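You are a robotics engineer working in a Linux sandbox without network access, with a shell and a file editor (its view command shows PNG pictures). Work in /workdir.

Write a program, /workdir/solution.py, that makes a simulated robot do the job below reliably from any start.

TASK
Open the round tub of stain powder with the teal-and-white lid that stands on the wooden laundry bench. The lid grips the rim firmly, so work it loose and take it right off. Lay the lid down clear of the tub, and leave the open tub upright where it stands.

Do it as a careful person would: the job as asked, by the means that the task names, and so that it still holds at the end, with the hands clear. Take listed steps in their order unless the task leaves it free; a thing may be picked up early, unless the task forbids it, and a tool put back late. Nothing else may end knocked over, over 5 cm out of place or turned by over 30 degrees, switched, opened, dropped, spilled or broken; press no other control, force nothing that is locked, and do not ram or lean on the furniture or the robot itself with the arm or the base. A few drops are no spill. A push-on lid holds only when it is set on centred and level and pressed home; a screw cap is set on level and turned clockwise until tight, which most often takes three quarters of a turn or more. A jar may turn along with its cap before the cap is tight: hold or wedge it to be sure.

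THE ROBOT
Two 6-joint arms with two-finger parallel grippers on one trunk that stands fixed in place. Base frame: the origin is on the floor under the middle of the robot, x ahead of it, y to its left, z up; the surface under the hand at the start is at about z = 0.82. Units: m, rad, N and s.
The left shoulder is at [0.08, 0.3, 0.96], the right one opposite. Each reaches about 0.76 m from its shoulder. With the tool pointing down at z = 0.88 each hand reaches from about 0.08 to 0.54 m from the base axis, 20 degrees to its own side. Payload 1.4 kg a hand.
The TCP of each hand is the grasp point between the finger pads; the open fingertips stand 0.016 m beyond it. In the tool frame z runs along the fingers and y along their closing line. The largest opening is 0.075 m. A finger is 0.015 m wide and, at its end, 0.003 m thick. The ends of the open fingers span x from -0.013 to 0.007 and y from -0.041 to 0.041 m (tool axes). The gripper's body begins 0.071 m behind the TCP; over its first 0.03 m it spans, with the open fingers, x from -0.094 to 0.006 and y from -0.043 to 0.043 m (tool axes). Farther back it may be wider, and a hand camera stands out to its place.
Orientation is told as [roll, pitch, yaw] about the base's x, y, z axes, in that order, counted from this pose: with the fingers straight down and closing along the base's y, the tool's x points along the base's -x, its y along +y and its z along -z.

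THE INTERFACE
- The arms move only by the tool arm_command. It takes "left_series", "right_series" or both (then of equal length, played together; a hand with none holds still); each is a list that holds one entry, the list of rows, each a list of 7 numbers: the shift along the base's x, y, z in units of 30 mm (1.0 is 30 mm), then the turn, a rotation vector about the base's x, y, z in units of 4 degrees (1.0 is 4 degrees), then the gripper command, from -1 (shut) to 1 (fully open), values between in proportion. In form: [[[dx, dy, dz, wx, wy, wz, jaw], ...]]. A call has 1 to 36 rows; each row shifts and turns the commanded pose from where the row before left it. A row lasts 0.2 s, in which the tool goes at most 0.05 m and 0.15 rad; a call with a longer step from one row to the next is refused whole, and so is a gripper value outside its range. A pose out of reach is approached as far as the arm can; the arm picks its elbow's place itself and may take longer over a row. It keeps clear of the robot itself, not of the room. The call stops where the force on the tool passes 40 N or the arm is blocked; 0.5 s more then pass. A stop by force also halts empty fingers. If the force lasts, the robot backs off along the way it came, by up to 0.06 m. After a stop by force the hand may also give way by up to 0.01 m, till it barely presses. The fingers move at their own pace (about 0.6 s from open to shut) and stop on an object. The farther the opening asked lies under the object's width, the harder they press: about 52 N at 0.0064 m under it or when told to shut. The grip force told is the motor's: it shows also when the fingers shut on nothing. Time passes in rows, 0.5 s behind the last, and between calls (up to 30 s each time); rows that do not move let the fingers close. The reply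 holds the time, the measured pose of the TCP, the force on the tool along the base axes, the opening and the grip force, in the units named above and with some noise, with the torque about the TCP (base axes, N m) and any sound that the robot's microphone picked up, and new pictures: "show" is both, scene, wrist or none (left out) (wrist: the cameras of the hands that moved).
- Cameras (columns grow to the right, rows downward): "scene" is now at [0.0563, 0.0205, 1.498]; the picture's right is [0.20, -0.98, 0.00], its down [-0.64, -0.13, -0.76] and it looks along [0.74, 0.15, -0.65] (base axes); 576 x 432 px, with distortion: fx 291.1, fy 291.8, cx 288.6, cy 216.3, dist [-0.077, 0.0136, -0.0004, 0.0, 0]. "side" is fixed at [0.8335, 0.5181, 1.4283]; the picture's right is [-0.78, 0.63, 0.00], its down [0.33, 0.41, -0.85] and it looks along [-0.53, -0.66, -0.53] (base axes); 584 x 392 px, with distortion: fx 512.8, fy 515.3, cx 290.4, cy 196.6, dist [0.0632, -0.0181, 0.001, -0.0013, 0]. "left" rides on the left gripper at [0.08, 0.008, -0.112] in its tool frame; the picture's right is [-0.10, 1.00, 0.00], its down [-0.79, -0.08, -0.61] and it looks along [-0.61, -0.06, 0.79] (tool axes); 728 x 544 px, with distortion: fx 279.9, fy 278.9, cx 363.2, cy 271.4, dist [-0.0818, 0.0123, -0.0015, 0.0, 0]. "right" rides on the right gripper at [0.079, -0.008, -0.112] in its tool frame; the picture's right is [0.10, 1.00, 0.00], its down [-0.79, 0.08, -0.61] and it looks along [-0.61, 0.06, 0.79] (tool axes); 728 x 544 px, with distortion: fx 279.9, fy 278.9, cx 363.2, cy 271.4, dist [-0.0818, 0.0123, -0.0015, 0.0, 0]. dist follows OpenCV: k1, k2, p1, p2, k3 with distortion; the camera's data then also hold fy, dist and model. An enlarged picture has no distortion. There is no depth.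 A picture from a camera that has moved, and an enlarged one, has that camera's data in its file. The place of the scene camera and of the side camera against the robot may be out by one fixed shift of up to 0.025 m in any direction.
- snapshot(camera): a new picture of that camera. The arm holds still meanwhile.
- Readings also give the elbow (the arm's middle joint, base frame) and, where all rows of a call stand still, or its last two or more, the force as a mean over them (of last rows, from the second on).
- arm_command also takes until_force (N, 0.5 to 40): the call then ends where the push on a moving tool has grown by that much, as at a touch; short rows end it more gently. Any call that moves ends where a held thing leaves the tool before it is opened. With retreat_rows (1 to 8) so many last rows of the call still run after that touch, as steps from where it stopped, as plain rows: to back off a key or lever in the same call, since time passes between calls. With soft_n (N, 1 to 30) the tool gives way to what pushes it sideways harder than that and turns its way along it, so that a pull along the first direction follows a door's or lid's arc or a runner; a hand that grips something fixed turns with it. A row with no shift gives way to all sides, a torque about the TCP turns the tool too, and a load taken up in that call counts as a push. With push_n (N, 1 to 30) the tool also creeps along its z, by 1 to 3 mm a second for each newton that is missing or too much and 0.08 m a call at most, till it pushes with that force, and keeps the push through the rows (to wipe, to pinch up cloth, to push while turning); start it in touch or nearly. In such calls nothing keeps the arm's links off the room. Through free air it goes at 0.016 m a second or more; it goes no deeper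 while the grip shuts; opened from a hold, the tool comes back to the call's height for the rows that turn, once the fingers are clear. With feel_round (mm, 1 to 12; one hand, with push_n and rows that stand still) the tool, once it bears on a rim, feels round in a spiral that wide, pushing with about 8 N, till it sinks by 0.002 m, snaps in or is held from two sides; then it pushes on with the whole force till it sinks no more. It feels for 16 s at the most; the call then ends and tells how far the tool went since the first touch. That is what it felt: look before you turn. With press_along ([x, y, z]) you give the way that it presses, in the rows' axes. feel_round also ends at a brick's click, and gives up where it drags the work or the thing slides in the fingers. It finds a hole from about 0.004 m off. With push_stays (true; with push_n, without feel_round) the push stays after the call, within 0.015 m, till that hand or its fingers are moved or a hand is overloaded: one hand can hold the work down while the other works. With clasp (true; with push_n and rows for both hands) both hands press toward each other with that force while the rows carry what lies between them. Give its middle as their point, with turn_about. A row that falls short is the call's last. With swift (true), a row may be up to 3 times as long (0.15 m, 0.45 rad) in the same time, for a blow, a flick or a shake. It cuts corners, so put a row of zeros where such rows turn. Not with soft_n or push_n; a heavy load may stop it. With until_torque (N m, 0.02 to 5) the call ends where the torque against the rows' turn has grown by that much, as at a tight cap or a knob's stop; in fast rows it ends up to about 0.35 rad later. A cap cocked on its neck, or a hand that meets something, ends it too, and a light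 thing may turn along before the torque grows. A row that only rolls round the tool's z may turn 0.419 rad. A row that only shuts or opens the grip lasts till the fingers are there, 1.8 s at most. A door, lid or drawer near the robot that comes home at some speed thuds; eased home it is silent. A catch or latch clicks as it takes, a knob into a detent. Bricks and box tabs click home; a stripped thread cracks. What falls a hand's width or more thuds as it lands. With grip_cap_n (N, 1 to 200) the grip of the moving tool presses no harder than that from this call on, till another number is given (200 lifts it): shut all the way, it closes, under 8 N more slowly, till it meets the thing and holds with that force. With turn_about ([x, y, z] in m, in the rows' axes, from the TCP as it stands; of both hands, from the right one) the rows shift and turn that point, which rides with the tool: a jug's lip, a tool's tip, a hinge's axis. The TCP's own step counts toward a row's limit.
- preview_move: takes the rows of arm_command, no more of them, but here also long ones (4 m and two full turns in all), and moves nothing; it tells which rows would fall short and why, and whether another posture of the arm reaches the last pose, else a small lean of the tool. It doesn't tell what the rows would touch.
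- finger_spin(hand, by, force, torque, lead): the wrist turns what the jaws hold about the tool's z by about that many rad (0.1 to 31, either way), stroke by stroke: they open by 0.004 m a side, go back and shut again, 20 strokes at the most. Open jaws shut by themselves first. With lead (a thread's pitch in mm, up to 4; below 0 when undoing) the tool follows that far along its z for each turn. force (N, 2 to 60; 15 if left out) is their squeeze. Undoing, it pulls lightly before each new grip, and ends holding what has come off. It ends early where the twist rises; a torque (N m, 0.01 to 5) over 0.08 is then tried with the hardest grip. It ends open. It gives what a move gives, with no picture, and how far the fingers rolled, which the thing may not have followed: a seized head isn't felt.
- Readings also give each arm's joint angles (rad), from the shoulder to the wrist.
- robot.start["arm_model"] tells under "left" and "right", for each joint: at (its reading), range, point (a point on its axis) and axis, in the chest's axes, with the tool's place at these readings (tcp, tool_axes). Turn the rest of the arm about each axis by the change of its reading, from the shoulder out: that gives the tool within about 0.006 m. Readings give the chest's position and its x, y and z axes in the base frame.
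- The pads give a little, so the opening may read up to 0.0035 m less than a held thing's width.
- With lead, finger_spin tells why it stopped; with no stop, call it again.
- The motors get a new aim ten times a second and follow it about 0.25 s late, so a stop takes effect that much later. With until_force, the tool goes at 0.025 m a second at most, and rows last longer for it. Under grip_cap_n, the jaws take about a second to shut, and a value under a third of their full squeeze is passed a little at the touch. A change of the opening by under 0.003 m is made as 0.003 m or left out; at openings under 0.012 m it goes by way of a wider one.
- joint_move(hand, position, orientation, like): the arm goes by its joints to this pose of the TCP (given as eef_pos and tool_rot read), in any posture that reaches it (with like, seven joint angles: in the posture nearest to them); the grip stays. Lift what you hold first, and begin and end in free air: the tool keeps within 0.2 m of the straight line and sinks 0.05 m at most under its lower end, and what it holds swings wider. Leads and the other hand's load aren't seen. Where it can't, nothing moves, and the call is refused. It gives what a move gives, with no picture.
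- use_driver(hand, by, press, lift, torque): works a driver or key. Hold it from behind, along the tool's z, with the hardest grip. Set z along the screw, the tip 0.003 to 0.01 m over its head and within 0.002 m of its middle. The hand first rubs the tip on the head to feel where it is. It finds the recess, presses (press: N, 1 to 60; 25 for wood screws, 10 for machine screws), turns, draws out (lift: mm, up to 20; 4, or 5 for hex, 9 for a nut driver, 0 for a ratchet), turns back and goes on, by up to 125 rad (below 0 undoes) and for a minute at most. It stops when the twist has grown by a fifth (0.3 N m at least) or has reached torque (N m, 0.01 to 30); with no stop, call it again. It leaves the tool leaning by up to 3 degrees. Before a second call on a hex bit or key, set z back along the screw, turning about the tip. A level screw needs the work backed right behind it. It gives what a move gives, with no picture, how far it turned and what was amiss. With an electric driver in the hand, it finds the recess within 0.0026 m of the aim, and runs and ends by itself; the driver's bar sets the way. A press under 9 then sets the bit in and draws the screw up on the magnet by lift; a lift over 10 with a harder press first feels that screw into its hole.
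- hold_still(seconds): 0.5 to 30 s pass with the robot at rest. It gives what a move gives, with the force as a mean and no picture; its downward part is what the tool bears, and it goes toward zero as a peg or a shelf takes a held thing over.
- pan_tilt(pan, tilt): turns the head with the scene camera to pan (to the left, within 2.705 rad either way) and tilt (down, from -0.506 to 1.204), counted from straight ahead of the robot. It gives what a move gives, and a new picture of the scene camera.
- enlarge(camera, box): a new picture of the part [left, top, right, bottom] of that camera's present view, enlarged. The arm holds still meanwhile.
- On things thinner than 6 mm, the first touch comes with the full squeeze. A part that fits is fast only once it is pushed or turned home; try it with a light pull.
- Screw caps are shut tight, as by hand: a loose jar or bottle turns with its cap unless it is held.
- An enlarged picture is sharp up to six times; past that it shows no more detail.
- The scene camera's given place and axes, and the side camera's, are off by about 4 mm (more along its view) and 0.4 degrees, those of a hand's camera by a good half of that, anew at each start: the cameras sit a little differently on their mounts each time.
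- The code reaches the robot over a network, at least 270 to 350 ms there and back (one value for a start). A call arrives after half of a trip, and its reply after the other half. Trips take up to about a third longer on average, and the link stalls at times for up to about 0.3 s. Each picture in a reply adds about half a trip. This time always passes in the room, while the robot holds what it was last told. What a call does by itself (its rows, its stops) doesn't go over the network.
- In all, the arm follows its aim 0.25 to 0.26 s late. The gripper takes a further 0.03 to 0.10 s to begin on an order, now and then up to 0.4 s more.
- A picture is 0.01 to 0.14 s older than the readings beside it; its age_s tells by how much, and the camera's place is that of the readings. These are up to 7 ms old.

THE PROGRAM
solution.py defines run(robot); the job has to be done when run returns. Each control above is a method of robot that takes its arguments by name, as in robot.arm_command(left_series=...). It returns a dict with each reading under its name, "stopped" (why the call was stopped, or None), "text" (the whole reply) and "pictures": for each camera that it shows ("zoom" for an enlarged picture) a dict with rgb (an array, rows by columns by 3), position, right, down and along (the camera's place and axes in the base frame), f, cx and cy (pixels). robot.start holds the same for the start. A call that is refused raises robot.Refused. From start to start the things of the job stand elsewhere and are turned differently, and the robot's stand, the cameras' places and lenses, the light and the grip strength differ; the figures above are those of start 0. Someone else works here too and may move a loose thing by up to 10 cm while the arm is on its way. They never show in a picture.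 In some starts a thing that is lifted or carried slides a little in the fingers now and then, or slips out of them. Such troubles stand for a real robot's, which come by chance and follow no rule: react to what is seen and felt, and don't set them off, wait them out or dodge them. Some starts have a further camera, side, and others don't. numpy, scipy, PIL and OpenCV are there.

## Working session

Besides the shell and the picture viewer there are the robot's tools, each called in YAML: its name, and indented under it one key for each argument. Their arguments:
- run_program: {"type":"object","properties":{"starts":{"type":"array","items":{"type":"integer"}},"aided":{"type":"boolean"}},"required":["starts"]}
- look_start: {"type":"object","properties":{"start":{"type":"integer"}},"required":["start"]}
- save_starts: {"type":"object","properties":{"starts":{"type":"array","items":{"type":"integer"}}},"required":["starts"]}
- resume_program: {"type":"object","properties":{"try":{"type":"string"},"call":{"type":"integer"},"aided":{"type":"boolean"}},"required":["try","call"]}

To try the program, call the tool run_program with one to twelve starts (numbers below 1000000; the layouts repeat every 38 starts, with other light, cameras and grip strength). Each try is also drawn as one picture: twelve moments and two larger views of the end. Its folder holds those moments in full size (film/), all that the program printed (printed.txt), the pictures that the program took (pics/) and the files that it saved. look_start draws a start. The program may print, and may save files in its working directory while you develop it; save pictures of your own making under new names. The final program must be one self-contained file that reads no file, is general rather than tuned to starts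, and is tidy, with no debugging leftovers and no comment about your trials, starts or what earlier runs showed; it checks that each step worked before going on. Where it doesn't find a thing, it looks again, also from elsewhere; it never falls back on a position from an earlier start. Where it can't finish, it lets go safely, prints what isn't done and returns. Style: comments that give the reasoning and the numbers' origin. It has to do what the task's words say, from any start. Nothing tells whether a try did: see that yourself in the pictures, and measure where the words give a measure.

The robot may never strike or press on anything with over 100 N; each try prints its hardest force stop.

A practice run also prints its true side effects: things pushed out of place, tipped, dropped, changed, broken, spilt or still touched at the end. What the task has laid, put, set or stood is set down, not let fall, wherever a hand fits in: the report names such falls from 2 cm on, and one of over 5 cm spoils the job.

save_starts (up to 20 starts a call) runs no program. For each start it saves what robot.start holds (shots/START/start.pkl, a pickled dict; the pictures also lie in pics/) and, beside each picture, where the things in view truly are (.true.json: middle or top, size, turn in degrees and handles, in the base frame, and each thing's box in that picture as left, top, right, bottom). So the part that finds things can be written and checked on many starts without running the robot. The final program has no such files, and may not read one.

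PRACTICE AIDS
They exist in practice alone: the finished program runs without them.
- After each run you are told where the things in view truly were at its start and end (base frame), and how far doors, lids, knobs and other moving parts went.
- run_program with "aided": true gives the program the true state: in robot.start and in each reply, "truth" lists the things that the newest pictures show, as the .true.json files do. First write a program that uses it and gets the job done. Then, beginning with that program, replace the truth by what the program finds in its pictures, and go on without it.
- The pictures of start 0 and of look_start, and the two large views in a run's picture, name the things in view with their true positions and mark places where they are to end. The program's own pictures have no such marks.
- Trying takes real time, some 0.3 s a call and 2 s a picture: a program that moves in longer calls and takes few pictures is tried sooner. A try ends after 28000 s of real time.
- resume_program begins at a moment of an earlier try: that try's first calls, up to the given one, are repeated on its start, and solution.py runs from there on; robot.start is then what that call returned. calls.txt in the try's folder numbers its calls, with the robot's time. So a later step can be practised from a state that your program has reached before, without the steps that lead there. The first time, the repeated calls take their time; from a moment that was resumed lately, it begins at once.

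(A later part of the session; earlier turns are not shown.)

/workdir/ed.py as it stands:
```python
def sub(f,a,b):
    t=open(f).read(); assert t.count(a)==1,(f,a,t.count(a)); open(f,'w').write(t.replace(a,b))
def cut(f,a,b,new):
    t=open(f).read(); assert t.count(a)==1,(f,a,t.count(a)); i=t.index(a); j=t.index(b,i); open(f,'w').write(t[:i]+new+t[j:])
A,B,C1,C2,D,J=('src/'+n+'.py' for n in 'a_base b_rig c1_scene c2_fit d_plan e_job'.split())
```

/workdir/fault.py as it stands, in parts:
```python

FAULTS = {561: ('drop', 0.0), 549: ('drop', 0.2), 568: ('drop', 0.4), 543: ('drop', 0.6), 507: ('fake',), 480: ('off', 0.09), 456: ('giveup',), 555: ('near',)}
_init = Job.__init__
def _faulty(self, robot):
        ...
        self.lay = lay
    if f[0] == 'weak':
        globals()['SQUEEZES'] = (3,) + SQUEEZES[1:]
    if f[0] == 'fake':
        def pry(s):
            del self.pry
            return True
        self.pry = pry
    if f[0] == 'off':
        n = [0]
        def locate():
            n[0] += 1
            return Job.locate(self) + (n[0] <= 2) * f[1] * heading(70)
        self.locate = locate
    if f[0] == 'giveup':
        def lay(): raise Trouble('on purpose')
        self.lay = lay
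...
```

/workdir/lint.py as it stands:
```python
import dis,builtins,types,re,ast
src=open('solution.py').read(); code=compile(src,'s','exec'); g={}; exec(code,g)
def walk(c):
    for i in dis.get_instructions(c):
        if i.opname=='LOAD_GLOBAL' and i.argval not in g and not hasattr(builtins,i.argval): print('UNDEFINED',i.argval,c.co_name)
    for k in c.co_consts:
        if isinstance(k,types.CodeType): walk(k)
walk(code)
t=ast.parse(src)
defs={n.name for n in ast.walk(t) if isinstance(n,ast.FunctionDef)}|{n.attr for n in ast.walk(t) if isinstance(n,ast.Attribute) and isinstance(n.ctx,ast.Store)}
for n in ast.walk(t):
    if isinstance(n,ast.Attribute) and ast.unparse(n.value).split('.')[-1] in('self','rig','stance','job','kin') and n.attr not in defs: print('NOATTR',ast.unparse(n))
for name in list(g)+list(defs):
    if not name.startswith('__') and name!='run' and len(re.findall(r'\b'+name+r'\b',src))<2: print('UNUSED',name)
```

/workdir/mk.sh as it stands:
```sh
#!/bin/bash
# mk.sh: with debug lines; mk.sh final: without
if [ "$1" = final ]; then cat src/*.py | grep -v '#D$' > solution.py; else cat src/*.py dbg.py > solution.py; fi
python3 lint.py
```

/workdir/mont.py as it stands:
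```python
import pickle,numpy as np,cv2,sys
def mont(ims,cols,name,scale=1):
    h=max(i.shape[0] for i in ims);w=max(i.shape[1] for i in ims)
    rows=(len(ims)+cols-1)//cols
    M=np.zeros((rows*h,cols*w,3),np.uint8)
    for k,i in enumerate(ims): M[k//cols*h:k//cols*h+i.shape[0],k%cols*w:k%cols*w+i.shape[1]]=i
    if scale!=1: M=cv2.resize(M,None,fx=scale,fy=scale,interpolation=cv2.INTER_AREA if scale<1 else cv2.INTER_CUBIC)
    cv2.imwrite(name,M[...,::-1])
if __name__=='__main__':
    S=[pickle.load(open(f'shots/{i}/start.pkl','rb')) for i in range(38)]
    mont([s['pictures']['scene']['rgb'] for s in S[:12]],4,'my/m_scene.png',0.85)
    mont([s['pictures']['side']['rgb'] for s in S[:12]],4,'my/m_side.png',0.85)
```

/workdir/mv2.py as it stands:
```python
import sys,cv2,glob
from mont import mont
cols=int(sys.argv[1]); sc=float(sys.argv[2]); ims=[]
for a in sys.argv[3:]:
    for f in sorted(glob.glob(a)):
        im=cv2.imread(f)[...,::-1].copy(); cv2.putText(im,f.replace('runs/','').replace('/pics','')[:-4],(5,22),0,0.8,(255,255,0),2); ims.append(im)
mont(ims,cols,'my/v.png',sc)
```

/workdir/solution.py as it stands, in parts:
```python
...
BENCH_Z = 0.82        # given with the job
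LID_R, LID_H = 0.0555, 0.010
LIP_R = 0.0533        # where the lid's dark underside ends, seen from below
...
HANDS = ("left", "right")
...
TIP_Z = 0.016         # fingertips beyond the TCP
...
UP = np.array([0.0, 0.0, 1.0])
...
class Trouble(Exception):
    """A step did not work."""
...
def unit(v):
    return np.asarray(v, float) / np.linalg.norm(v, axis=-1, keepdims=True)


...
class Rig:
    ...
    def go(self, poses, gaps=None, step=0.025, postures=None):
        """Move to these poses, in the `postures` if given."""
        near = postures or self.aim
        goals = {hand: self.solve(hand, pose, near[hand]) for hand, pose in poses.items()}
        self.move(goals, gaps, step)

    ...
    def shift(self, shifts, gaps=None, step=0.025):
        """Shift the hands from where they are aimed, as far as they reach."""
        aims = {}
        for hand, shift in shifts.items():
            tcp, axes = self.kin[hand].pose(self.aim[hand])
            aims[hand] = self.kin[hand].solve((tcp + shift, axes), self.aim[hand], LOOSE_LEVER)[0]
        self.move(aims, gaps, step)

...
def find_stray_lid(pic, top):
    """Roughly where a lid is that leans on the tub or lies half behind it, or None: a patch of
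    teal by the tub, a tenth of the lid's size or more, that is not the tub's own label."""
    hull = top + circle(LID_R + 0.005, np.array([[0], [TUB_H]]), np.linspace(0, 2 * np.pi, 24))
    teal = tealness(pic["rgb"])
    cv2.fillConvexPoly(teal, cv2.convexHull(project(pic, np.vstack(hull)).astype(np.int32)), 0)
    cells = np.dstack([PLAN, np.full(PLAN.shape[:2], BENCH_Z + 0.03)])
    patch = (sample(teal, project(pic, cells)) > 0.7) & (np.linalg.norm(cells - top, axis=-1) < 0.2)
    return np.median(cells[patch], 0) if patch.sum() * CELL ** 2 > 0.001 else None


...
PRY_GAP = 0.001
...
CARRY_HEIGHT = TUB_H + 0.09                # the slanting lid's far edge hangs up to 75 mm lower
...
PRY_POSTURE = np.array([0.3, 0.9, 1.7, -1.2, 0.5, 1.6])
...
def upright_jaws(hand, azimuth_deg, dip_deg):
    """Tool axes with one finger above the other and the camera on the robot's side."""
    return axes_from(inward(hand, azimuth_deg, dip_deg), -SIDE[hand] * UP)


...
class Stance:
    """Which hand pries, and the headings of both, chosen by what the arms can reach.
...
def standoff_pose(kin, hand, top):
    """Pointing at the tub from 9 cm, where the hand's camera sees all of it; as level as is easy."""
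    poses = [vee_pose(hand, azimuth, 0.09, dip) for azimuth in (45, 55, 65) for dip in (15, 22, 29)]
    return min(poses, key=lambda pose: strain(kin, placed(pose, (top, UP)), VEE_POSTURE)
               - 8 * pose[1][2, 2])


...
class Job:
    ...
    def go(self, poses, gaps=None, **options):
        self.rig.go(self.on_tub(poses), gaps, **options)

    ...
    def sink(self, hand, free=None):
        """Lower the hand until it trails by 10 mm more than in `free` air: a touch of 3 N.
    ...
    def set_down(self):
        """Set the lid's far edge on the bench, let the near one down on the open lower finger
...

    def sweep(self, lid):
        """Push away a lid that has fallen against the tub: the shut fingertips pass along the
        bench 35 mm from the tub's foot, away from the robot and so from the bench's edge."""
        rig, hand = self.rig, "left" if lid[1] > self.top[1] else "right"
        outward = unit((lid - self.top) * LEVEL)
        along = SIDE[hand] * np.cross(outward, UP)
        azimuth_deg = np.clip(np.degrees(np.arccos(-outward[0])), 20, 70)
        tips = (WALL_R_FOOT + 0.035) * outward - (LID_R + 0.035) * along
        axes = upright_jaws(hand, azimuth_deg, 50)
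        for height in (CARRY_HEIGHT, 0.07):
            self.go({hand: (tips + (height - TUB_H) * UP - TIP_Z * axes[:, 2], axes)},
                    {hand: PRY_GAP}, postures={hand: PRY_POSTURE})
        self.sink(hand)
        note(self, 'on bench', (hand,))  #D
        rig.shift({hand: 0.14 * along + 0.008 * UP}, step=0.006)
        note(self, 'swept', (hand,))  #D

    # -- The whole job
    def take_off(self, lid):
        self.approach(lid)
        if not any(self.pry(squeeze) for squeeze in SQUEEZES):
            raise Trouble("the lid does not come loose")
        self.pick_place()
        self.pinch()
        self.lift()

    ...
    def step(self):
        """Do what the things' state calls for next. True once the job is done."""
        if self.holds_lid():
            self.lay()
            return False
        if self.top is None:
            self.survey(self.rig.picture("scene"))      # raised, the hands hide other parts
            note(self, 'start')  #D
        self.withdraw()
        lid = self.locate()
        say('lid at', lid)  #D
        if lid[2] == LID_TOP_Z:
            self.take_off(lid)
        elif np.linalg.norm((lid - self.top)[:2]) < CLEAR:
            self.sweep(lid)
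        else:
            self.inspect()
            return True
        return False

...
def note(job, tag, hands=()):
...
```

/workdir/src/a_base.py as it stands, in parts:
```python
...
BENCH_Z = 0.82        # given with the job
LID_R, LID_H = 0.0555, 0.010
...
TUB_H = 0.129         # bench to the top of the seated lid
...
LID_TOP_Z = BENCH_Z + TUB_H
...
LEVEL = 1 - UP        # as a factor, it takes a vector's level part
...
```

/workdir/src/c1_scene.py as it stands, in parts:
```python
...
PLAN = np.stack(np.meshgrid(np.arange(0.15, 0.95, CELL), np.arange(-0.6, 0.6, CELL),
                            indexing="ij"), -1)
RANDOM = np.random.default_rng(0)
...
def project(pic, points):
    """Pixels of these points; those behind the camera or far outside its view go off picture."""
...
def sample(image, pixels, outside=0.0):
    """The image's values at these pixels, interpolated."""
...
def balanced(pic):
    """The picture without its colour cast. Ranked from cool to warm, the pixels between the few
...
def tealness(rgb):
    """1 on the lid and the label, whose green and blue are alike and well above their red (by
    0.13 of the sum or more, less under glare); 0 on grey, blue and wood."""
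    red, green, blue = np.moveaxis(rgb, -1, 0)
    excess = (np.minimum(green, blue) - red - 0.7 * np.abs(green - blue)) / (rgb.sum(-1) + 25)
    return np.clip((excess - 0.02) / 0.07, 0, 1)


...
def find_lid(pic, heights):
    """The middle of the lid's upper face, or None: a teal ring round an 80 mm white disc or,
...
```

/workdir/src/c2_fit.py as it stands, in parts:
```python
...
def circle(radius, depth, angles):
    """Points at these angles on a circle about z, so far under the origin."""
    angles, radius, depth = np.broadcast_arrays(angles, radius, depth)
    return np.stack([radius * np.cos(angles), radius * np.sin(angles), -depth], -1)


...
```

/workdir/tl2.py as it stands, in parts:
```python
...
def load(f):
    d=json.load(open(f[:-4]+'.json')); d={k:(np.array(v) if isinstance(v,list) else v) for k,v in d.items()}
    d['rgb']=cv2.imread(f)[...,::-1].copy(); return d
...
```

```bash
cd /workdir && python3 - <<'E'
from tl2 import *
import re
def area(pic,top):
    hull = top + circle(LID_R + 0.005, np.array([[0], [TUB_H]]), np.linspace(0, 2 * np.pi, 24))
    teal = tealness(pic["rgb"])
    cv2.fillConvexPoly(teal, cv2.convexHull(project(pic, np.vstack(hull)).astype(np.int32)), 0)
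    cells = np.dstack([PLAN, np.full(PLAN.shape[:2], BENCH_Z + 0.03)])
    s=sample(teal, project(pic, cells))*(np.linalg.norm(cells - top, axis=-1) < 0.2)
    return [int((s>t).sum()*4) for t in (.3,.5,.7)], np.median(cells[s>.5],0).round(3) if (s>.5).any() else None
print(area(balanced(load('runs/040_start1013/pics/073_scene.png')),np.array([0.548,0.078,0.949])))
A=[]
for f in sorted(glob.glob('shots/*/pics/000_scene.png')):
    p=balanced(load(f)); t=find_lid(p,[LID_TOP_Z]); A.append(area(p,t+RANDOM.uniform(-.006,.006,3)*LEVEL)[0])
print(np.percentile(A,[50,90,100],axis=0))
E
```

```text
([660, 480, 332], array([ 0.586, -0.008,  0.85 ]))
[[  0.   0.   0.]
 [ 16.   0.   0.]
 [444. 256. 120.]]
```

```bash
cd /workdir && python3 - <<'E'
from ed import *
sub(C1,'> 0.7) & (np.linalg.norm(cells','> 0.5) & (np.linalg.norm(cells')
sub(C1,'CELL ** 2 > 0.001 else','CELL ** 2 > 3e-4 else')
sub(C1,"teal by the tub, a tenth of the lid's size or more, that is not the tub's own label.","teal by the tub that is not the tub's own label. Edge-on, the lid shows 5 square cm.")
E
./mk.sh; cat fault.py >> solution.py
```

```text
(no output)
```

run_program:
  starts: [1019,1013,1022,1012]
  aided: true

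```text
start 1019: the program ran to its end; ended at 133 s after 81 calls; force stops 0; side effects: none; picture: runs/041_start1019/film.png
truly, at the start (base frame, m): stain powder tub middle [0.561, -0.023, 0.883], turned -97.0 degrees; lid middle [0.561, -0.023, 0.944], turned -97.0 degrees; rack light button middle [0.748, -0.381, 0.836], slid to -0.0 (shut 0.0, open 0.002); rack down button middle [0.773, -0.38, 0.836], slid to -0.0 (shut 0.0, open 0.002); drying rack remote middle [0.789, -0.388, 0.827], turned -88.0 degrees; fan swing button middle [0.772, -0.463, 0.836], slid to -0.0 (shut 0.0, open 0.002); rack stop button middle [0.798, -0.379, 0.836], slid to -0.0 (shut 0.0, open 0.002); sponge middle [0.723, -0.571, 0.836]; plastic hanger middle [0.852, 0.426, 0.823], turned -92.0 degrees; fan remote middle [0.787, -0.473, 0.827], turned -97.0 degrees; fan speed button middle [0.796, -0.466, 0.836], slid to -0.0 (shut 0.0, open 0.002); rack up button middle [0.823, -0.378, 0.836], slid to -0.0 (shut 0.0, open 0.002)
truly, at the end (base frame, m): stain powder tub middle [0.563, -0.029, 0.883], turned -97.0 degrees; lid middle [0.63, 0.137, 0.825], turned 125.0 degrees; hand towel middle [0.934, 0.046, 0.823], its own corners [[0.728, 0.203, 0.824], [0.727, -0.098, 0.823], [1.13, -0.105, 0.824], [1.131, 0.196, 0.824]], 100% lying open; plastic hanger middle [0.852, 0.426, 0.823], turned -92.0 degrees; rack light button middle [0.748, -0.381, 0.836], slid to -0.0 (shut 0.0, open 0.002); rack down button middle [0.773, -0.38, 0.836], slid to -0.0 (shut 0.0, open 0.002); rack stop button middle [0.798, -0.379, 0.836], slid to -0.0 (shut 0.0, open 0.002); drying rack remote middle [0.789, -0.388, 0.827], turned -88.0 degrees
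truly, parts that move: rack light button slides from 0 (shut) to 2 (open) mm: -0 at the start, -0 to -0 on the way, -0 at the end; rack down button slides from 0 (shut) to 2 (open) mm: -0 at the start, -0 to -0 on the way, -0 at the end; fan swing button slides from 0 (shut) to 2 (open) mm: -0 at the start, -0 to -0 on the way, -0 at the end; rack stop button slides from 0 (shut) to 2 (open) mm: -0 at the start, -0 to -0 on the way, -0 at the end; fan speed button slides from 0 (shut) to 2 (open) mm: -0 at the start, -0 to -0 on the way, -0 at the end; rack up button slides from 0 (shut) to 2 (open) mm: -0 at the start, -0 to -0 on the way, -0 at the end
A step did not work: dropped on purpose.
Done: the open tub stands upright and its lid lies clear of it.

start 1013: the program ran to its end; ended at 129 s after 81 calls; force stops 0; side effects: none; picture: runs/041_start1013/film.png
truly, at the start (base frame, m): stain powder tub middle [0.543, 0.075, 0.883], turned 121.0 degrees; lid middle [0.543, 0.075, 0.944], turned 121.0 degrees; rack light button middle [0.737, -0.413, 0.836], slid to -0.0 (shut 0.0, open 0.002); rack down button middle [0.762, -0.413, 0.836], slid to -0.0 (shut 0.0, open 0.002); drying rack remote middle [0.779, -0.42, 0.827], turned -88.0 degrees; rack stop button middle [0.787, -0.412, 0.836], slid to -0.0 (shut 0.0, open 0.002); plastic hanger middle [0.848, 0.393, 0.823], turned -92.0 degrees; fan remote middle [0.775, -0.505, 0.827], turned -97.0 degrees; sponge middle [0.712, -0.603, 0.836]
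truly, at the end (base frame, m): stain powder tub middle [0.543, 0.084, 0.883], turned 120.0 degrees; lid middle [0.692, -0.019, 0.825], turned -139.0 degrees; hand towel middle [0.927, 0.012, 0.823], its own corners [[0.722, 0.168, 0.824], [0.719, -0.121, 0.823], [1.121, -0.14, 0.824], [1.125, 0.161, 0.824]], 100% lying open; rack light button middle [0.737, -0.413, 0.836], slid to -0.0 (shut 0.0, open 0.002); rack down button middle [0.762, -0.413, 0.836], slid to -0.0 (shut 0.0, open 0.002); rack stop button middle [0.787, -0.412, 0.836], slid to -0.0 (shut 0.0, open 0.002); sock middle [0.912, -0.308, 0.825], its own corners (two of the hem, then the upper outer ends) [[0.775, -0.172, 0.829], [0.844, -0.367, 0.822], [1.089, -0.4, 0.823], [1.092, -0.319, 0.825]], the middle of its top edge [0.865, -0.285, 0.822], 100% lying open; drying rack remote middle [0.779, -0.42, 0.827], turned -88.0 degrees; rack up button middle [0.812, -0.411, 0.836], slid to -0.0 (shut 0.0, open 0.002)
truly, parts that move: rack light button slides from 0 (shut) to 2 (open) mm: -0 at the start, -0 to -0 on the way, -0 at the end; rack down button slides from 0 (shut) to 2 (open) mm: -0 at the start, -0 to -0 on the way, -0 at the end; rack stop button slides from 0 (shut) to 2 (open) mm: -0 at the start, -0 to -0 on the way, -0 at the end; rack up button slides from 0 (shut) to 2 (open) mm: -0 at the start, -0 to -0 on the way, -0 at the end
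A step did not work: dropped on purpose.
Done: the open tub stands upright and its lid lies clear of it.

start 1022: the program ran to its end; ended at 179 s after 113 calls; force stops 0; side effects: none; picture: runs/041_start1022/film.png
truly, at the start (base frame, m): stain powder tub middle [0.507, -0.091, 0.883], turned -4.0 degrees; lid middle [0.507, -0.091, 0.944], turned -4.0 degrees; plastic hanger middle [0.817, 0.386, 0.823], turned -91.0 degrees; drying rack remote middle [0.765, -0.428, 0.827], turned -87.0 degrees; fan swing button middle [0.748, -0.503, 0.836], slid to -0.0 (shut 0.0, open 0.002); rack up button middle [0.798, -0.418, 0.836], slid to -0.0 (shut 0.0, open 0.002); fan remote middle [0.763, -0.513, 0.827], turned -96.0 degrees; fan speed button middle [0.773, -0.506, 0.836], slid to -0.0 (shut 0.0, open 0.002); sponge middle [0.701, -0.612, 0.836]
truly, at the end (base frame, m): stain powder tub middle [0.512, -0.092, 0.883], turned -6.0 degrees; lid middle [0.516, 0.076, 0.825], turned 41.0 degrees; plastic hanger middle [0.817, 0.386, 0.823], turned -91.0 degrees
truly, parts that move: fan swing button slides from 0 (shut) to 2 (open) mm: -0 at the start, -0 to -0 on the way, -0 at the end; rack up button slides from 0 (shut) to 2 (open) mm: -0 at the start, -0 to -0 on the way, -0 at the end; fan speed button slides from 0 (shut) to 2 (open) mm: -0 at the start, -0 to -0 on the way, -0 at the end
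A step did not work: the left camera does not see the tub standing where it was.
Done: the open tub stands upright and its lid lies clear of it.

start 1012: the program ran to its end; ended at 165 s after 100 calls; force stops 0; side effects: none; picture: runs/041_start1012/film.png
truly, at the start (base frame, m): stain powder tub middle [0.555, 0.045, 0.883], turned 4.0 degrees; lid middle [0.555, 0.045, 0.944], turned 4.0 degrees; rack light button middle [0.733, -0.374, 0.836], slid to -0.0 (shut 0.0, open 0.002); plastic hanger middle [0.771, 0.439, 0.823], turned -87.0 degrees; rack down button middle [0.757, -0.371, 0.836], slid to -0.0 (shut 0.0, open 0.002); drying rack remote middle [0.774, -0.377, 0.827], turned -83.0 degrees; rack stop button middle [0.782, -0.368, 0.836], slid to -0.0 (shut 0.0, open 0.002); fan swing button middle [0.763, -0.453, 0.836], slid to -0.0 (shut 0.0, open 0.002); rack up button middle [0.807, -0.365, 0.836], slid to -0.0 (shut 0.0, open 0.002); fan remote middle [0.778, -0.462, 0.827], turned -92.0 degrees; fan speed button middle [0.788, -0.454, 0.836], slid to -0.0 (shut 0.0, open 0.002); sponge middle [0.724, -0.565, 0.836]; fan remote power button middle [0.813, -0.455, 0.836], slid to -0.0 (shut 0.0, open 0.002)
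truly, at the end (base frame, m): stain powder tub middle [0.556, 0.045, 0.883], turned 7.0 degrees; lid middle [0.643, -0.09, 0.825], turned -48.0 degrees; rack light button middle [0.733, -0.374, 0.836], slid to -0.0 (shut 0.0, open 0.002); rack down button middle [0.757, -0.371, 0.836], slid to -0.0 (shut 0.0, open 0.002); rack stop button middle [0.782, -0.368, 0.836], slid to -0.0 (shut 0.0, open 0.002); drying rack remote middle [0.774, -0.377, 0.827], turned -83.0 degrees; hand towel middle [0.883, 0.067, 0.823], its own corners [[0.666, 0.206, 0.824], [0.702, -0.094, 0.823], [1.091, -0.068, 0.824], [1.068, 0.233, 0.824]], 100% lying open; rack up button middle [0.807, -0.365, 0.836], slid to -0.0 (shut 0.0, open 0.002); sock middle [0.897, -0.253, 0.825], its own corners (two of the hem, then the upper outer ends) [[0.748, -0.131, 0.829], [0.835, -0.318, 0.822], [1.082, -0.329, 0.823], [1.078, -0.248, 0.825]], the middle of its top edge [0.848, -0.235, 0.822], 100% lying open; fan swing button middle [0.763, -0.453, 0.836], slid to -0.0 (shut 0.0, open 0.002); fan speed button middle [0.788, -0.454, 0.836], slid to -0.0 (shut 0.0, open 0.002); fan remote middle [0.778, -0.462, 0.827], turned -92.0 degrees; fan remote power button middle [0.813, -0.455, 0.836], slid to -0.0 (shut 0.0, open 0.002); plastic hanger middle [0.771, 0.439, 0.823], turned -87.0 degrees
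truly, parts that move: rack light button slides from 0 (shut) to 2 (open) mm: -0 at the start, -0 to -0 on the way, -0 at the end; rack down button slides from 0 (shut) to 2 (open) mm: -0 at the start, -0 to -0 on the way, -0 at the end; rack stop button slides from 0 (shut) to 2 (open) mm: -0 at the start, -0 to -0 on the way, -0 at the end; fan swing button slides from 0 (shut) to 2 (open) mm: -0 at the start, -0 to -0 on the way, -0 at the end; rack up button slides from 0 (shut) to 2 (open) mm: -0 at the start, -0 to -0 on the way, -0 at the end; fan speed button slides from 0 (shut) to 2 (open) mm: -0 at the start, -0 to -0 on the way, -0 at the end; fan remote power button slides from 0 (shut) to 2 (open) mm: -0 at the start, -0 to -0 on the way, -0 at the end
Done: the open tub stands upright and its lid lies clear of it.
```

```bash
cd /workdir && for s in 1019 1013 1012; do echo == $s; sed -n '/^lift /,$p' runs/041_start$s/dbg.txt | grep -v 'not in sight t[12][0-9][0-9]  $' | grep -v '^   miss' | cut -c1-110 | head -30; done; echo == 1022; sed -n '/^in /,$p' runs/041_start1022/dbg.txt | head -12
```

```text
== 1019
lift t78 e14 ez-14 gap8 tub 563 -29 883 y-97 t0 lid 564 -33 978 y-102 t17 
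   apart 0.04422061131267507
HITCH dropped on purpose t85 tub 563 -29 883 y-97 t0 lid 555 36 969 y-98 t29 
lid at [0.562 0.104 0.83 ]
-0 -1 0 -0 -1 -0 0 5 13 on bench t111 e19 ez19 gap0 tub 563 -29 883 y-97 t0 lid 547 101 825 y110 t180 
swept t117 e14 ez12 gap0 tub 563 -29 883 y-97 t0 lid 623 117 825 y123 t180 
lid at [0.646 0.142 0.83 ]
end t133 tub 563 -29 883 y-97 t0 lid 630 137 825 y125 t180 
== 1013
lift t75 e11 ez-11 gap9 tub 543 84 883 y120 t0 lid 544 87 982 y121 t18 
   apart 0.04820609385225535
HITCH dropped on purpose t82  heard: popheard: thud
lid at [ 0.556 -0.022  0.83 ]
0 1 1 1 1 1 0 -2 6 14 on bench t108 e21 ez21 gap0  
swept t114 e16 ez15 gap0 tub 543 84 883 y120 t0 lid 677 -5 825 y-150 t180 
lid at [ 0.696 -0.02   0.83 ]
end t129 tub 543 84 883 y120 t0 lid 692 -19 825 y-139 t180 
== 1012
lift t81 e12 ez-12 gap8 tub 556 45 883 y7 t0 lid 557 47 977 y6 t16 
   apart 0.04257487817009339
over t86 e1 ez-1 gap8 tub 556 45 883 y7 t0 lid 555 -73 1018 y-38 t33 
over t89 e6 ez5 gap8 tub 556 45 883 y7 t0 lid 549 -77 912 y-38 t33 
1 0 -0 -1 2 8 13 edge t102 e20 ez19 gap8 tub 556 45 883 y7 t0 lid 560 -73 852 y-38 t31 
1 0 1 1 6 13 down t114 e20 ez19 gap42 tub 556 45 883 y7 t0 lid 559 -72 831 y-31 t6 
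out t117 e3 ez-0 gap42 tub 556 45 883 y7 t0 lid 558 -73 825 y-32 t0 
lid at [ 0.552 -0.066  0.83 ]
-1 -2 -0 -0 -0 0 -1 3 11 on bench t144 e20 ez20 gap0  
swept t150 e19 ez19 gap0 tub 556 45 883 y7 t0 lid 645 -85 825 y-49 t0 
lid at [ 0.638 -0.082  0.83 ]
end t165 tub 556 45 883 y7 t0 lid 643 -90 825 y-48 t0 
== 1022
in t34 e1 ez-0 gap75 tub 507 -92 883 y-5 t0 lid 507 -92 944 y-5 t0 
   depth 19.8 out 5.1 lean -9.4
raised t37 e9 ez-9 gap18 tub 509 -86 887 y-5 t7 lid 508 -94 949 y-5 t7 
   no fit left 0
   no fit left 0.01
   no fit left 0.02
HITCH the left camera does not see the tub standing where it was t44 tub 509 -92 883 y-5 t0 lid 509 -92 944 y-5 t0 
lid at [ 0.524 -0.082  0.949]
high t54  
standoff t57  
[ 0.524 -0.082  0.949] left push 90 dip -6 skew 24
50mm t64  
```

```bash
cd /workdir && python3 - <<'E'
t=open('fault.py').read()
i=t.index('FAULTS = '); j=t.index('\n',i)
t=t[:i]+"FAULTS = {561: ('askew', 0.015, 0), 549: ('askew', 0.0, 0.022), 480: ('askew', -0.025, -0.01)}"+t[j:]
t=t.replace("    x = [t","""    if robot.start['t'] > 0:
        top = self.top = np.array([0.548, 0.078, LID_TOP_Z]); self.tubs = dict.fromkeys(HANDS, (top, UP))
        self.standoffs = {h: standoff_pose(self.rig.kin[h], h, top) for h in HANDS}; self.stance = Stance(self.rig.kin, self.tubs)
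        return
    x = [t""").replace("    if f[0] == 'off':","""    if f[0] == 'askew':
        def lay():
            del self.lay
            p = self.stance.push
            self.rig.shift({self.stance.prop: -0.04 * p})
            self.rig.shift({self.stance.prier: f[1] * p + f[2] * np.cross(UP, p) + 0.02 * UP})
            self.set_down()
        self.lay = lay
    if f[0] == 'off':""")
open('fault.py','w').write(t)
E
./mk.sh; cat fault.py >> solution.py; sed -n 58,66p runs/040_start1013/calls.txt | cut -c1-80
```

```text
58 86.4 s arm_command
59 86.7 s snapshot
60 91.1 s arm_command
61 92.6 s pan_tilt
62 94.6 s pan_tilt
63 96.9 s pan_tilt
64 98.9 s pan_tilt
65 101.0 s pan_tilt
66 102.6 s arm_command
```

run_program:
  starts: [1019,1014,1018]
  aided: true

```text
start 1019: the program ran to its end; ended at 235 s after 151 calls; force stops 0; side effects: none; picture: runs/042_start1019/film.png
truly, at the start (base frame, m): stain powder tub middle [0.561, -0.023, 0.883], turned -97.0 degrees; lid middle [0.561, -0.023, 0.944], turned -97.0 degrees; rack light button middle [0.748, -0.381, 0.836], slid to -0.0 (shut 0.0, open 0.002); rack down button middle [0.773, -0.38, 0.836], slid to -0.0 (shut 0.0, open 0.002); drying rack remote middle [0.789, -0.388, 0.827], turned -88.0 degrees; fan swing button middle [0.772, -0.463, 0.836], slid to -0.0 (shut 0.0, open 0.002); rack stop button middle [0.798, -0.379, 0.836], slid to -0.0 (shut 0.0, open 0.002); sponge middle [0.723, -0.571, 0.836]; plastic hanger middle [0.852, 0.426, 0.823], turned -92.0 degrees; fan remote middle [0.787, -0.473, 0.827], turned -97.0 degrees; fan speed button middle [0.796, -0.466, 0.836], slid to -0.0 (shut 0.0, open 0.002); rack up button middle [0.823, -0.378, 0.836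], slid to -0.0 (shut 0.0, open 0.002)
truly, at the end (base frame, m): stain powder tub middle [0.565, -0.022, 0.883], turned -97.0 degrees; lid middle [0.561, 0.15, 0.825], turned -66.0 degrees; rack light button middle [0.748, -0.381, 0.836], slid to -0.0 (shut 0.0, open 0.002); plastic hanger middle [0.852, 0.426, 0.823], turned -92.0 degrees; rack down button middle [0.773, -0.38, 0.836], slid to -0.0 (shut 0.0, open 0.002); rack stop button middle [0.798, -0.379, 0.836], slid to -0.0 (shut 0.0, open 0.002); drying rack remote middle [0.789, -0.388, 0.827], turned -88.0 degrees; rack up button middle [0.823, -0.378, 0.836], slid to -0.0 (shut 0.0, open 0.002)
truly, parts that move: rack light button slides from 0 (shut) to 2 (open) mm: -0 at the start, -0 to -0 on the way, -0 at the end; rack down button slides from 0 (shut) to 2 (open) mm: -0 at the start, -0 to -0 on the way, -0 at the end; fan swing button slides from 0 (shut) to 2 (open) mm: -0 at the start, -0 to -0 on the way, -0 at the end; rack stop button slides from 0 (shut) to 2 (open) mm: -0 at the start, -0 to -0 on the way, -0 at the end; fan speed button slides from 0 (shut) to 2 (open) mm: -0 at the start, -0 to -0 on the way, -0 at the end; rack up button slides from 0 (shut) to 2 (open) mm: -0 at the start, -0 to -0 on the way, -0 at the end
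Done: the open tub stands upright and its lid lies clear of it.

start 1014: the program ran to its end; ended at 109 s after 74 calls; force stops 0; side effects: none; picture: runs/042_start1014/film.png
truly, at the start (base frame, m): stain powder tub middle [0.549, -0.063, 0.883], turned -44.0 degrees; lid middle [0.549, -0.063, 0.944], turned -44.0 degrees; rack light button middle [0.699, -0.529, 0.836], slid to -0.0 (shut 0.0, open 0.002); rack down button middle [0.724, -0.531, 0.836], slid to -0.0 (shut 0.0, open 0.002); drying rack remote middle [0.74, -0.539, 0.827], turned -93.0 degrees; rack stop button middle [0.749, -0.532, 0.836], slid to -0.0 (shut 0.0, open 0.002); plastic hanger middle [0.875, 0.265, 0.823], turned -97.0 degrees; rack up button middle [0.774, -0.533, 0.836], slid to -0.0 (shut 0.0, open 0.002); fan swing button middle [0.716, -0.613, 0.836], slid to -0.0 (shut 0.0, open 0.002)
truly, at the end (base frame, m): stain powder tub middle [0.563, -0.045, 0.883], turned -22.0 degrees; lid middle [0.57, 0.102, 0.825], turned 12.0 degrees; plastic hanger middle [0.875, 0.265, 0.823], turned -97.0 degrees
truly, parts that move: rack light button slides from 0 (shut) to 2 (open) mm: -0 at the start, -0 to -0 on the way, -0 at the end; rack down button slides from 0 (shut) to 2 (open) mm: -0 at the start, -0 to -0 on the way, -0 at the end; rack stop button slides from 0 (shut) to 2 (open) mm: -0 at the start, -0 to -0 on the way, -0 at the end; rack up button slides from 0 (shut) to 2 (open) mm: -0 at the start, -0 to -0 on the way, -0 at the end; fan swing button slides from 0 (shut) to 2 (open) mm: -0 at the start, -0 to -0 on the way, -0 at the end
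Done: the open tub stands upright and its lid lies clear of it.

start 1018: the program ran to its end; ended at 557 s after 311 calls; force stops 0; side effects: none; picture: runs/042_start1018/film.png
truly, at the start (base frame, m): stain powder tub middle [0.48, -0.078, 0.883], turned -87.0 degrees; lid middle [0.48, -0.078, 0.944], turned -87.0 degrees; drying rack remote middle [0.725, -0.496, 0.827], turned -92.0 degrees; plastic hanger middle [0.85, 0.31, 0.823], turned -96.0 degrees; fan swing button middle [0.702, -0.57, 0.836], slid to -0.0 (shut 0.0, open 0.002); fan remote middle [0.716, -0.58, 0.827], turned -101.0 degrees; fan speed button middle [0.726, -0.574, 0.836], slid to -0.0 (shut 0.0, open 0.002); sponge middle [0.645, -0.673, 0.836]
truly, at the end (base frame, m): stain powder tub middle [0.484, -0.076, 0.883], turned -87.0 degrees; lid middle [0.426, -0.031, 0.874], turned -145.0 degrees; rack light button middle [0.684, -0.486, 0.836], slid to -0.0 (shut 0.0, open 0.002); sponge middle [0.645, -0.673, 0.836]
truly, parts that move: fan swing button slides from 0 (shut) to 2 (open) mm: -0 at the start, -0 to -0 on the way, -0 at the end; fan speed button slides from 0 (shut) to 2 (open) mm: -0 at the start, -0 to -0 on the way, -0 at the end; rack light button slides from 0 (shut) to 2 (open) mm: -0 at the start, -0 to -0 on the way, -0 at the end; rack down button slides from 0 (shut) to 2 (open) mm: -0 at the start, -0 to -0 on the way, -0 at the end
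A step did not work: the hand does not feel the bench.
A step did not work: the hand does not feel the bench.
A step did not work: the hand does not feel the bench.
A step did not work: the hand does not feel the bench.
A step did not work: the hand does not feel the bench.
A step did not work: the hand does not feel the bench.
A step did not work: the hand does not feel the bench.
Not done: the lid has not been laid down clear of the open, upright tub.
```

```bash
cd /workdir && for s in 1018 1014; do echo == $s; sed -n '/^lift /,$p' runs/042_start$s/dbg.txt | cut -c1-190 | head -9; done; sed -n '/^lift /,$p' runs/042_start1019/dbg.txt | grep -E '^(out|back|in|opened)'; python3 mv2.py 2 0.9 runs/042_start1018/film/04*.png runs/042_start1018/film/05*.png
```

```text
== 1018
lift t81 e10 ez-10 gap9 tub 483 -78 883 y-88 t0 lid 484 -81 981 y-89 t16 
   apart 0.046753261326081284
1 2 1 0 5 11 edge t96 e14 ez14 gap8 tub 484 -76 883 y-87 t0 lid 475 -58 961 y-89 t15 
2 2 2 2 2 3 10 16 down t111 e19 ez19 gap42 tub 484 -76 883 y-87 t0 lid 476 -55 948 y-89 t9 
out t114 e7 ez-7 gap42 tub 484 -76 883 y-87 t0 lid 430 -27 874 y-118 t73 
lid at [ 0.474 -0.044  0.83 ]
-0 0 1 2 0 -0 0 -1 -1 1 -0 0 7 13 on bench t148 e18 ez18 gap0  
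swept t153 e106 ez42 gap0 tub 484 -76 883 y-87 t0 lid 426 -31 874 y-145 t72 
lid at [ 0.424 -0.024  0.85 ]
== 1014
lift t71 e15 ez-15 gap8 tub 553 -62 883 y-46 t0 lid 553 -65 976 y-42 t15 
   apart 0.040505966502092094
-0 5 10 edge t81 e19 ez19 gap9 tub 553 -56 883 y-44 t0 lid 573 -63 975 y-39 t29 
-4 -2 -2 -1 3 11 down t92 e19 ez19 gap41 tub 553 -56 883 y-44 t0 lid 575 -55 954 y-44 t4 
out t96 e9 ez-9 gap42 tub 563 -45 883 y-22 t0 lid 575 -1 950 y-34 t0 
lid at [0.572 0.11  0.83 ]
end t109 tub 563 -45 883 y-22 t0 lid 570 102 825 y12 t180 
out t100 e7 ez-6 gap42 tub 562 -16 883 y-96 t0 lid 562 -16 945 y-95 t0 
opened0.020 tilt0 loose True t145 tub 563 -18 883 y-96 t0 lid 564 -18 951 y-96 t8 
back t155 tub 563 -18 883 y-95 t0 lid 563 -19 945 y-96 t0 
in t171 e2 ez-0 gap75 tub 564 -22 883 y-96 t0 lid 564 -22 945 y-101 t0 
out t221 e5 ez-1 gap42 tub 565 -22 883 y-97 t0 lid 561 150 825 y-66 t0 
```

View /workdir/my/v.png

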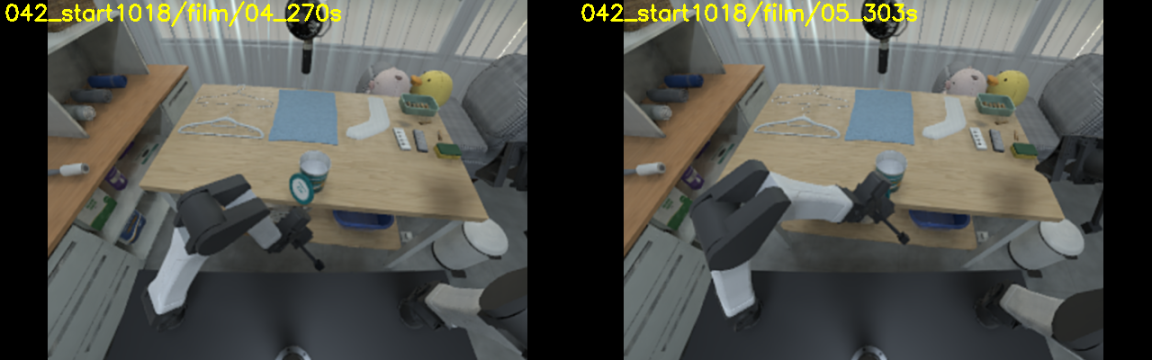

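```bash
cd /workdir && cat > e8.py <<'E'
from ed import *
cut(J,'    def sweep(self, lid):','    # -- The whole job','''    def push_away(self, lid):
        """Push a lid that has fallen against the tub clear of it, with the shut fingertips."""
        tips, way = choose_push(self.top, lid)
        hand = "left" if tips[1] > 0 else "right"
        axes = upright_jaws(hand, np.clip(np.degrees(np.arccos(-unit(tips)[0])), 20, 70), 50)
        for height in (CARRY_HEIGHT, 0.07):
            self.go({hand: (tips + (height - TUB_H) * UP - TIP_Z * axes[:, 2], axes)},
                    {hand: PRY_GAP}, postures={hand: PRY_POSTURE})
        self.sink(hand)
        note(self, 'on bench', (hand,))  #D
        self.rig.shift({hand: way + 0.008 * UP}, step=0.006)    # the rise only eases the touch
        note(self, 'swept', (hand,))  #D

''')
sub(J,'self.sweep(lid)','self.push_away(lid)')
open(D,'a').write('''

def choose_push(top, lid):
    """For pushing the lid 6 cm from the tub: where the tips are set on the bench, counted from the
    tub, and their way. They start in a notch between the two, 3 cm from either; if the bench's
    edge allows, in the nearer notch, so that they push away from that edge."""
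    apart = (lid - top) * LEVEL
    aside = np.sqrt((LID_R + 0.03) ** 2 - apart @ apart / 4) * unit(np.cross(apart, UP))
    for tips in sorted((apart / 2 + aside, apart / 2 - aside), key=lambda tips: tips[0]):
        ahead = unit(apart - tips)
        if min(top[0] + tips[0], lid[0] + 0.06 * ahead[0]) > BENCH_NEAR_X:
            return tips, 0.09 * ahead
    raise Trouble("the lid lies against the tub, too near the bench's edge to be pushed away")
''')
sub(A,'LID_R, LID_H =',"BENCH_NEAR_X = 0.43   # surely on the bench: 3 cm beyond the hands, which start above it\nLID_R, LID_H =")
t=open('fault.py').read()
i=t.index('FAULTS = '); j=t.index('\n',i)
t=t[:i]+"FAULTS = {555: ('near',), 480: ('near',)}"+t[j:]
t=t.replace('* 0.128','* 0.122')
open('fault.py','w').write(t)
E
python3 e8.py; ./mk.sh; cat fault.py >> solution.py
```

```text
(no output)
```

resume_program:
  try: "040_start1013"
  call: 58
  aided: true

```text
start 1013: the program ran to its end; ended at 342 s after 135 calls; force stops 0; side effects: none; picture: runs/043_start1013/film.png
truly, at the start (base frame, m): stain powder tub middle [0.543, 0.075, 0.883], turned 121.0 degrees; lid middle [0.543, 0.075, 0.944], turned 121.0 degrees; rack light button middle [0.737, -0.413, 0.836], slid to -0.0 (shut 0.0, open 0.002); rack down button middle [0.762, -0.413, 0.836], slid to -0.0 (shut 0.0, open 0.002); drying rack remote middle [0.779, -0.42, 0.827], turned -88.0 degrees; rack stop button middle [0.787, -0.412, 0.836], slid to -0.0 (shut 0.0, open 0.002); plastic hanger middle [0.848, 0.393, 0.823], turned -92.0 degrees; fan remote middle [0.775, -0.505, 0.827], turned -97.0 degrees; sponge middle [0.712, -0.603, 0.836]
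truly, at the end (base frame, m): stain powder tub middle [0.543, 0.082, 0.883], turned 120.0 degrees
truly, parts that move: rack light button slides from 0 (shut) to 2 (open) mm: -0 at the start, -0 to -0 on the way, -0 at the end; rack down button slides from 0 (shut) to 2 (open) mm: -0 at the start, -0 to -0 on the way, -0 at the end; rack stop button slides from 0 (shut) to 2 (open) mm: -0 at the start, -0 to -0 on the way, -0 at the end
A step did not work: the lid is not in sight.
A step did not work: the lid is not in sight.
A step did not work: the lid is not in sight.
A step did not work: the lid is not in sight.
A step did not work: the lid is not in sight.
A step did not work: the lid is not in sight.
A step did not work: the lid is not in sight.
Not done: the lid has not been laid down clear of the open, upright tub.
```

run_program:
  starts: [1012,1018]
  aided: true

```text
start 1012: the program ran to its end; ended at 163 s after 101 calls; force stops 0; side effects: none; picture: runs/044_start1012/film.png
truly, at the start (base frame, m): stain powder tub middle [0.555, 0.045, 0.883], turned 4.0 degrees; lid middle [0.555, 0.045, 0.944], turned 4.0 degrees; rack light button middle [0.733, -0.374, 0.836], slid to -0.0 (shut 0.0, open 0.002); plastic hanger middle [0.771, 0.439, 0.823], turned -87.0 degrees; rack down button middle [0.757, -0.371, 0.836], slid to -0.0 (shut 0.0, open 0.002); drying rack remote middle [0.774, -0.377, 0.827], turned -83.0 degrees; rack stop button middle [0.782, -0.368, 0.836], slid to -0.0 (shut 0.0, open 0.002); fan swing button middle [0.763, -0.453, 0.836], slid to -0.0 (shut 0.0, open 0.002); rack up button middle [0.807, -0.365, 0.836], slid to -0.0 (shut 0.0, open 0.002); fan remote middle [0.778, -0.462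, 0.827], turned -92.0 degrees; fan speed button middle [0.788, -0.454, 0.836], slid to -0.0 (shut 0.0, open 0.002); sponge middle [0.724, -0.565, 0.836]; fan remote power button middle [0.813, -0.455, 0.836], slid to -0.0 (shut 0.0, open 0.002)
truly, at the end (base frame, m): stain powder tub middle [0.557, 0.045, 0.883], turned 6.0 degrees; lid middle [0.602, -0.147, 0.825], turned -38.0 degrees; rack light button middle [0.733, -0.374, 0.836], slid to -0.0 (shut 0.0, open 0.002); rack down button middle [0.757, -0.371, 0.836], slid to -0.0 (shut 0.0, open 0.002); rack stop button middle [0.782, -0.368, 0.836], slid to -0.0 (shut 0.0, open 0.002); drying rack remote middle [0.774, -0.377, 0.827], turned -83.0 degrees; rack up button middle [0.807, -0.365, 0.836], slid to -0.0 (shut 0.0, open 0.002); fan swing button middle [0.763, -0.453, 0.836], slid to -0.0 (shut 0.0, open 0.002); sock middle [0.897, -0.253, 0.825], its own corners (two of the hem, then the upper outer ends) [[0.748, -0.131, 0.829], [0.835, -0.318, 0.822], [1.082, -0.329, 0.823], [1.078, -0.248, 0.825]], the middle of its top edge [0.848, -0.235, 0.822], 100% lying open; plastic hanger middle [0.771, 0.439, 0.823], turned -87.0 degrees; fan speed button middle [0.788, -0.454, 0.836], slid to -0.0 (shut 0.0, open 0.002); fan remote middle [0.778, -0.462, 0.827], turned -92.0 degrees; hand towel middle [0.883, 0.067, 0.823], its own corners [[0.666, 0.207, 0.824], [0.688, -0.093, 0.823], [1.091, -0.068, 0.824], [1.068, 0.233, 0.824]], 100% lying open; fan remote power button middle [0.813, -0.455, 0.836], slid to -0.0 (shut 0.0, open 0.002)
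truly, parts that move: rack light button slides from 0 (shut) to 2 (open) mm: -0 at the start, -0 to -0 on the way, -0 at the end; rack down button slides from 0 (shut) to 2 (open) mm: -0 at the start, -0 to -0 on the way, -0 at the end; rack stop button slides from 0 (shut) to 2 (open) mm: -0 at the start, -0 to -0 on the way, -0 at the end; fan swing button slides from 0 (shut) to 2 (open) mm: -0 at the start, -0 to -0 on the way, -0 at the end; rack up button slides from 0 (shut) to 2 (open) mm: -0 at the start, -0 to -0 on the way, -0 at the end; fan speed button slides from 0 (shut) to 2 (open) mm: -0 at the start, -0 to -0 on the way, -0 at the end; fan remote power button slides from 0 (shut) to 2 (open) mm: -0 at the start, -0 to -0 on the way, -0 at the end
Done: the open tub stands upright and its lid lies clear of it.

start 1018: the program ran to its end; ended at 161 s after 102 calls; force stops 0; side effects: none; picture: runs/044_start1018/film.png
truly, at the start (base frame, m): stain powder tub middle [0.48, -0.078, 0.883], turned -87.0 degrees; lid middle [0.48, -0.078, 0.944], turned -87.0 degrees; drying rack remote middle [0.725, -0.496, 0.827], turned -92.0 degrees; plastic hanger middle [0.85, 0.31, 0.823], turned -96.0 degrees; fan swing button middle [0.702, -0.57, 0.836], slid to -0.0 (shut 0.0, open 0.002); fan remote middle [0.716, -0.58, 0.827], turned -101.0 degrees; fan speed button middle [0.726, -0.574, 0.836], slid to -0.0 (shut 0.0, open 0.002); sponge middle [0.645, -0.673, 0.836]
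truly, at the end (base frame, m): stain powder tub middle [0.484, -0.077, 0.883], turned -87.0 degrees; lid middle [0.567, 0.079, 0.825], turned -52.0 degrees; plastic hanger middle [0.85, 0.31, 0.823], turned -96.0 degrees
truly, parts that move: fan swing button slides from 0 (shut) to 2 (open) mm: -0 at the start, -0 to -0 on the way, -0 at the end; fan speed button slides from 0 (shut) to 2 (open) mm: -0 at the start, -0 to -0 on the way, -0 at the end
Done: the open tub stands upright and its lid lies clear of it.
```

```bash
cd /workdir && for d in $(ls -d runs/04[3-9]*); do echo == $d; grep -E '^(out|lid at|swept|end|HITCH)|on bench' $d/dbg.txt | cut -c1-130 | head -12; done
```

```text
== runs/043_start1013
lid at [ 0.586 -0.008  0.85 ]
1 -0 0 1 0 0 -1 -0 4 11 on bench t128 e22 ez22 gap0 tub 543 82 883 y120 t0 lid 568 10 874 y-128 t110 
swept t133 e24 ez16 gap0 tub 543 82 883 y120 t0 lid 607 29 869 y-115 t122 
lid at [0.612 0.01  0.85 ]
-1 -2 -1 -0 -0 -1 -1 -1 5 13 on bench t176 e26 ez25 gap0 tub 543 82 883 y120 t0 lid 607 29 869 y-116 t122 
swept t180 e26 ez25 gap0 tub 543 82 883 y120 t0 lid 645 59 831 y-90 t173 
lid at [0.64  0.016 0.85 ]
0 1 1 1 -3 2 1 2 7 14 on bench t224 e26 ez26 gap0 tub 543 82 883 y120 t0 lid 648 60 825 y-88 t180 
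swept t228 e24 ez24 gap0  
HITCH the lid is not in sight t248 tub 543 82 883 y120 t0 
HITCH the lid is not in sight t263  
HITCH the lid is not in sight t278  
== runs/044_start1012
lid at [0.552 0.054 0.949]
out t117 e1 ez-0 gap42 tub 557 45 883 y6 t0 lid 557 -75 825 y-37 t0 
lid at [ 0.55  -0.068  0.83 ]
-0 -0 -2 0 -1 -2 1 3 11 on bench t144 e19 ez19 gap0  
swept t148 e17 ez14 gap0 tub 557 45 883 y6 t0 lid 601 -121 825 y-40 t0 
lid at [ 0.596 -0.14   0.83 ]
end t163 tub 557 45 883 y6 t0 lid 602 -147 825 y-38 t0 
== runs/044_start1018
lid at [ 0.492 -0.09   0.949]
out t116 e3 ez-1 gap42 tub 484 -77 883 y-87 t0 lid 503 44 825 y-38 t0 
lid at [0.514 0.036 0.83 ]
0 -1 1 1 1 0 2 9 16 on bench t142 e21 ez21 gap0  
swept t146 e18 ez14 gap0 tub 484 -77 883 y-87 t0 lid 556 70 825 y-45 t0 
lid at [0.578 0.07  0.83 ]
end t161 tub 484 -77 883 y-87 t0 lid 567 79 825 y-52 t0 
```

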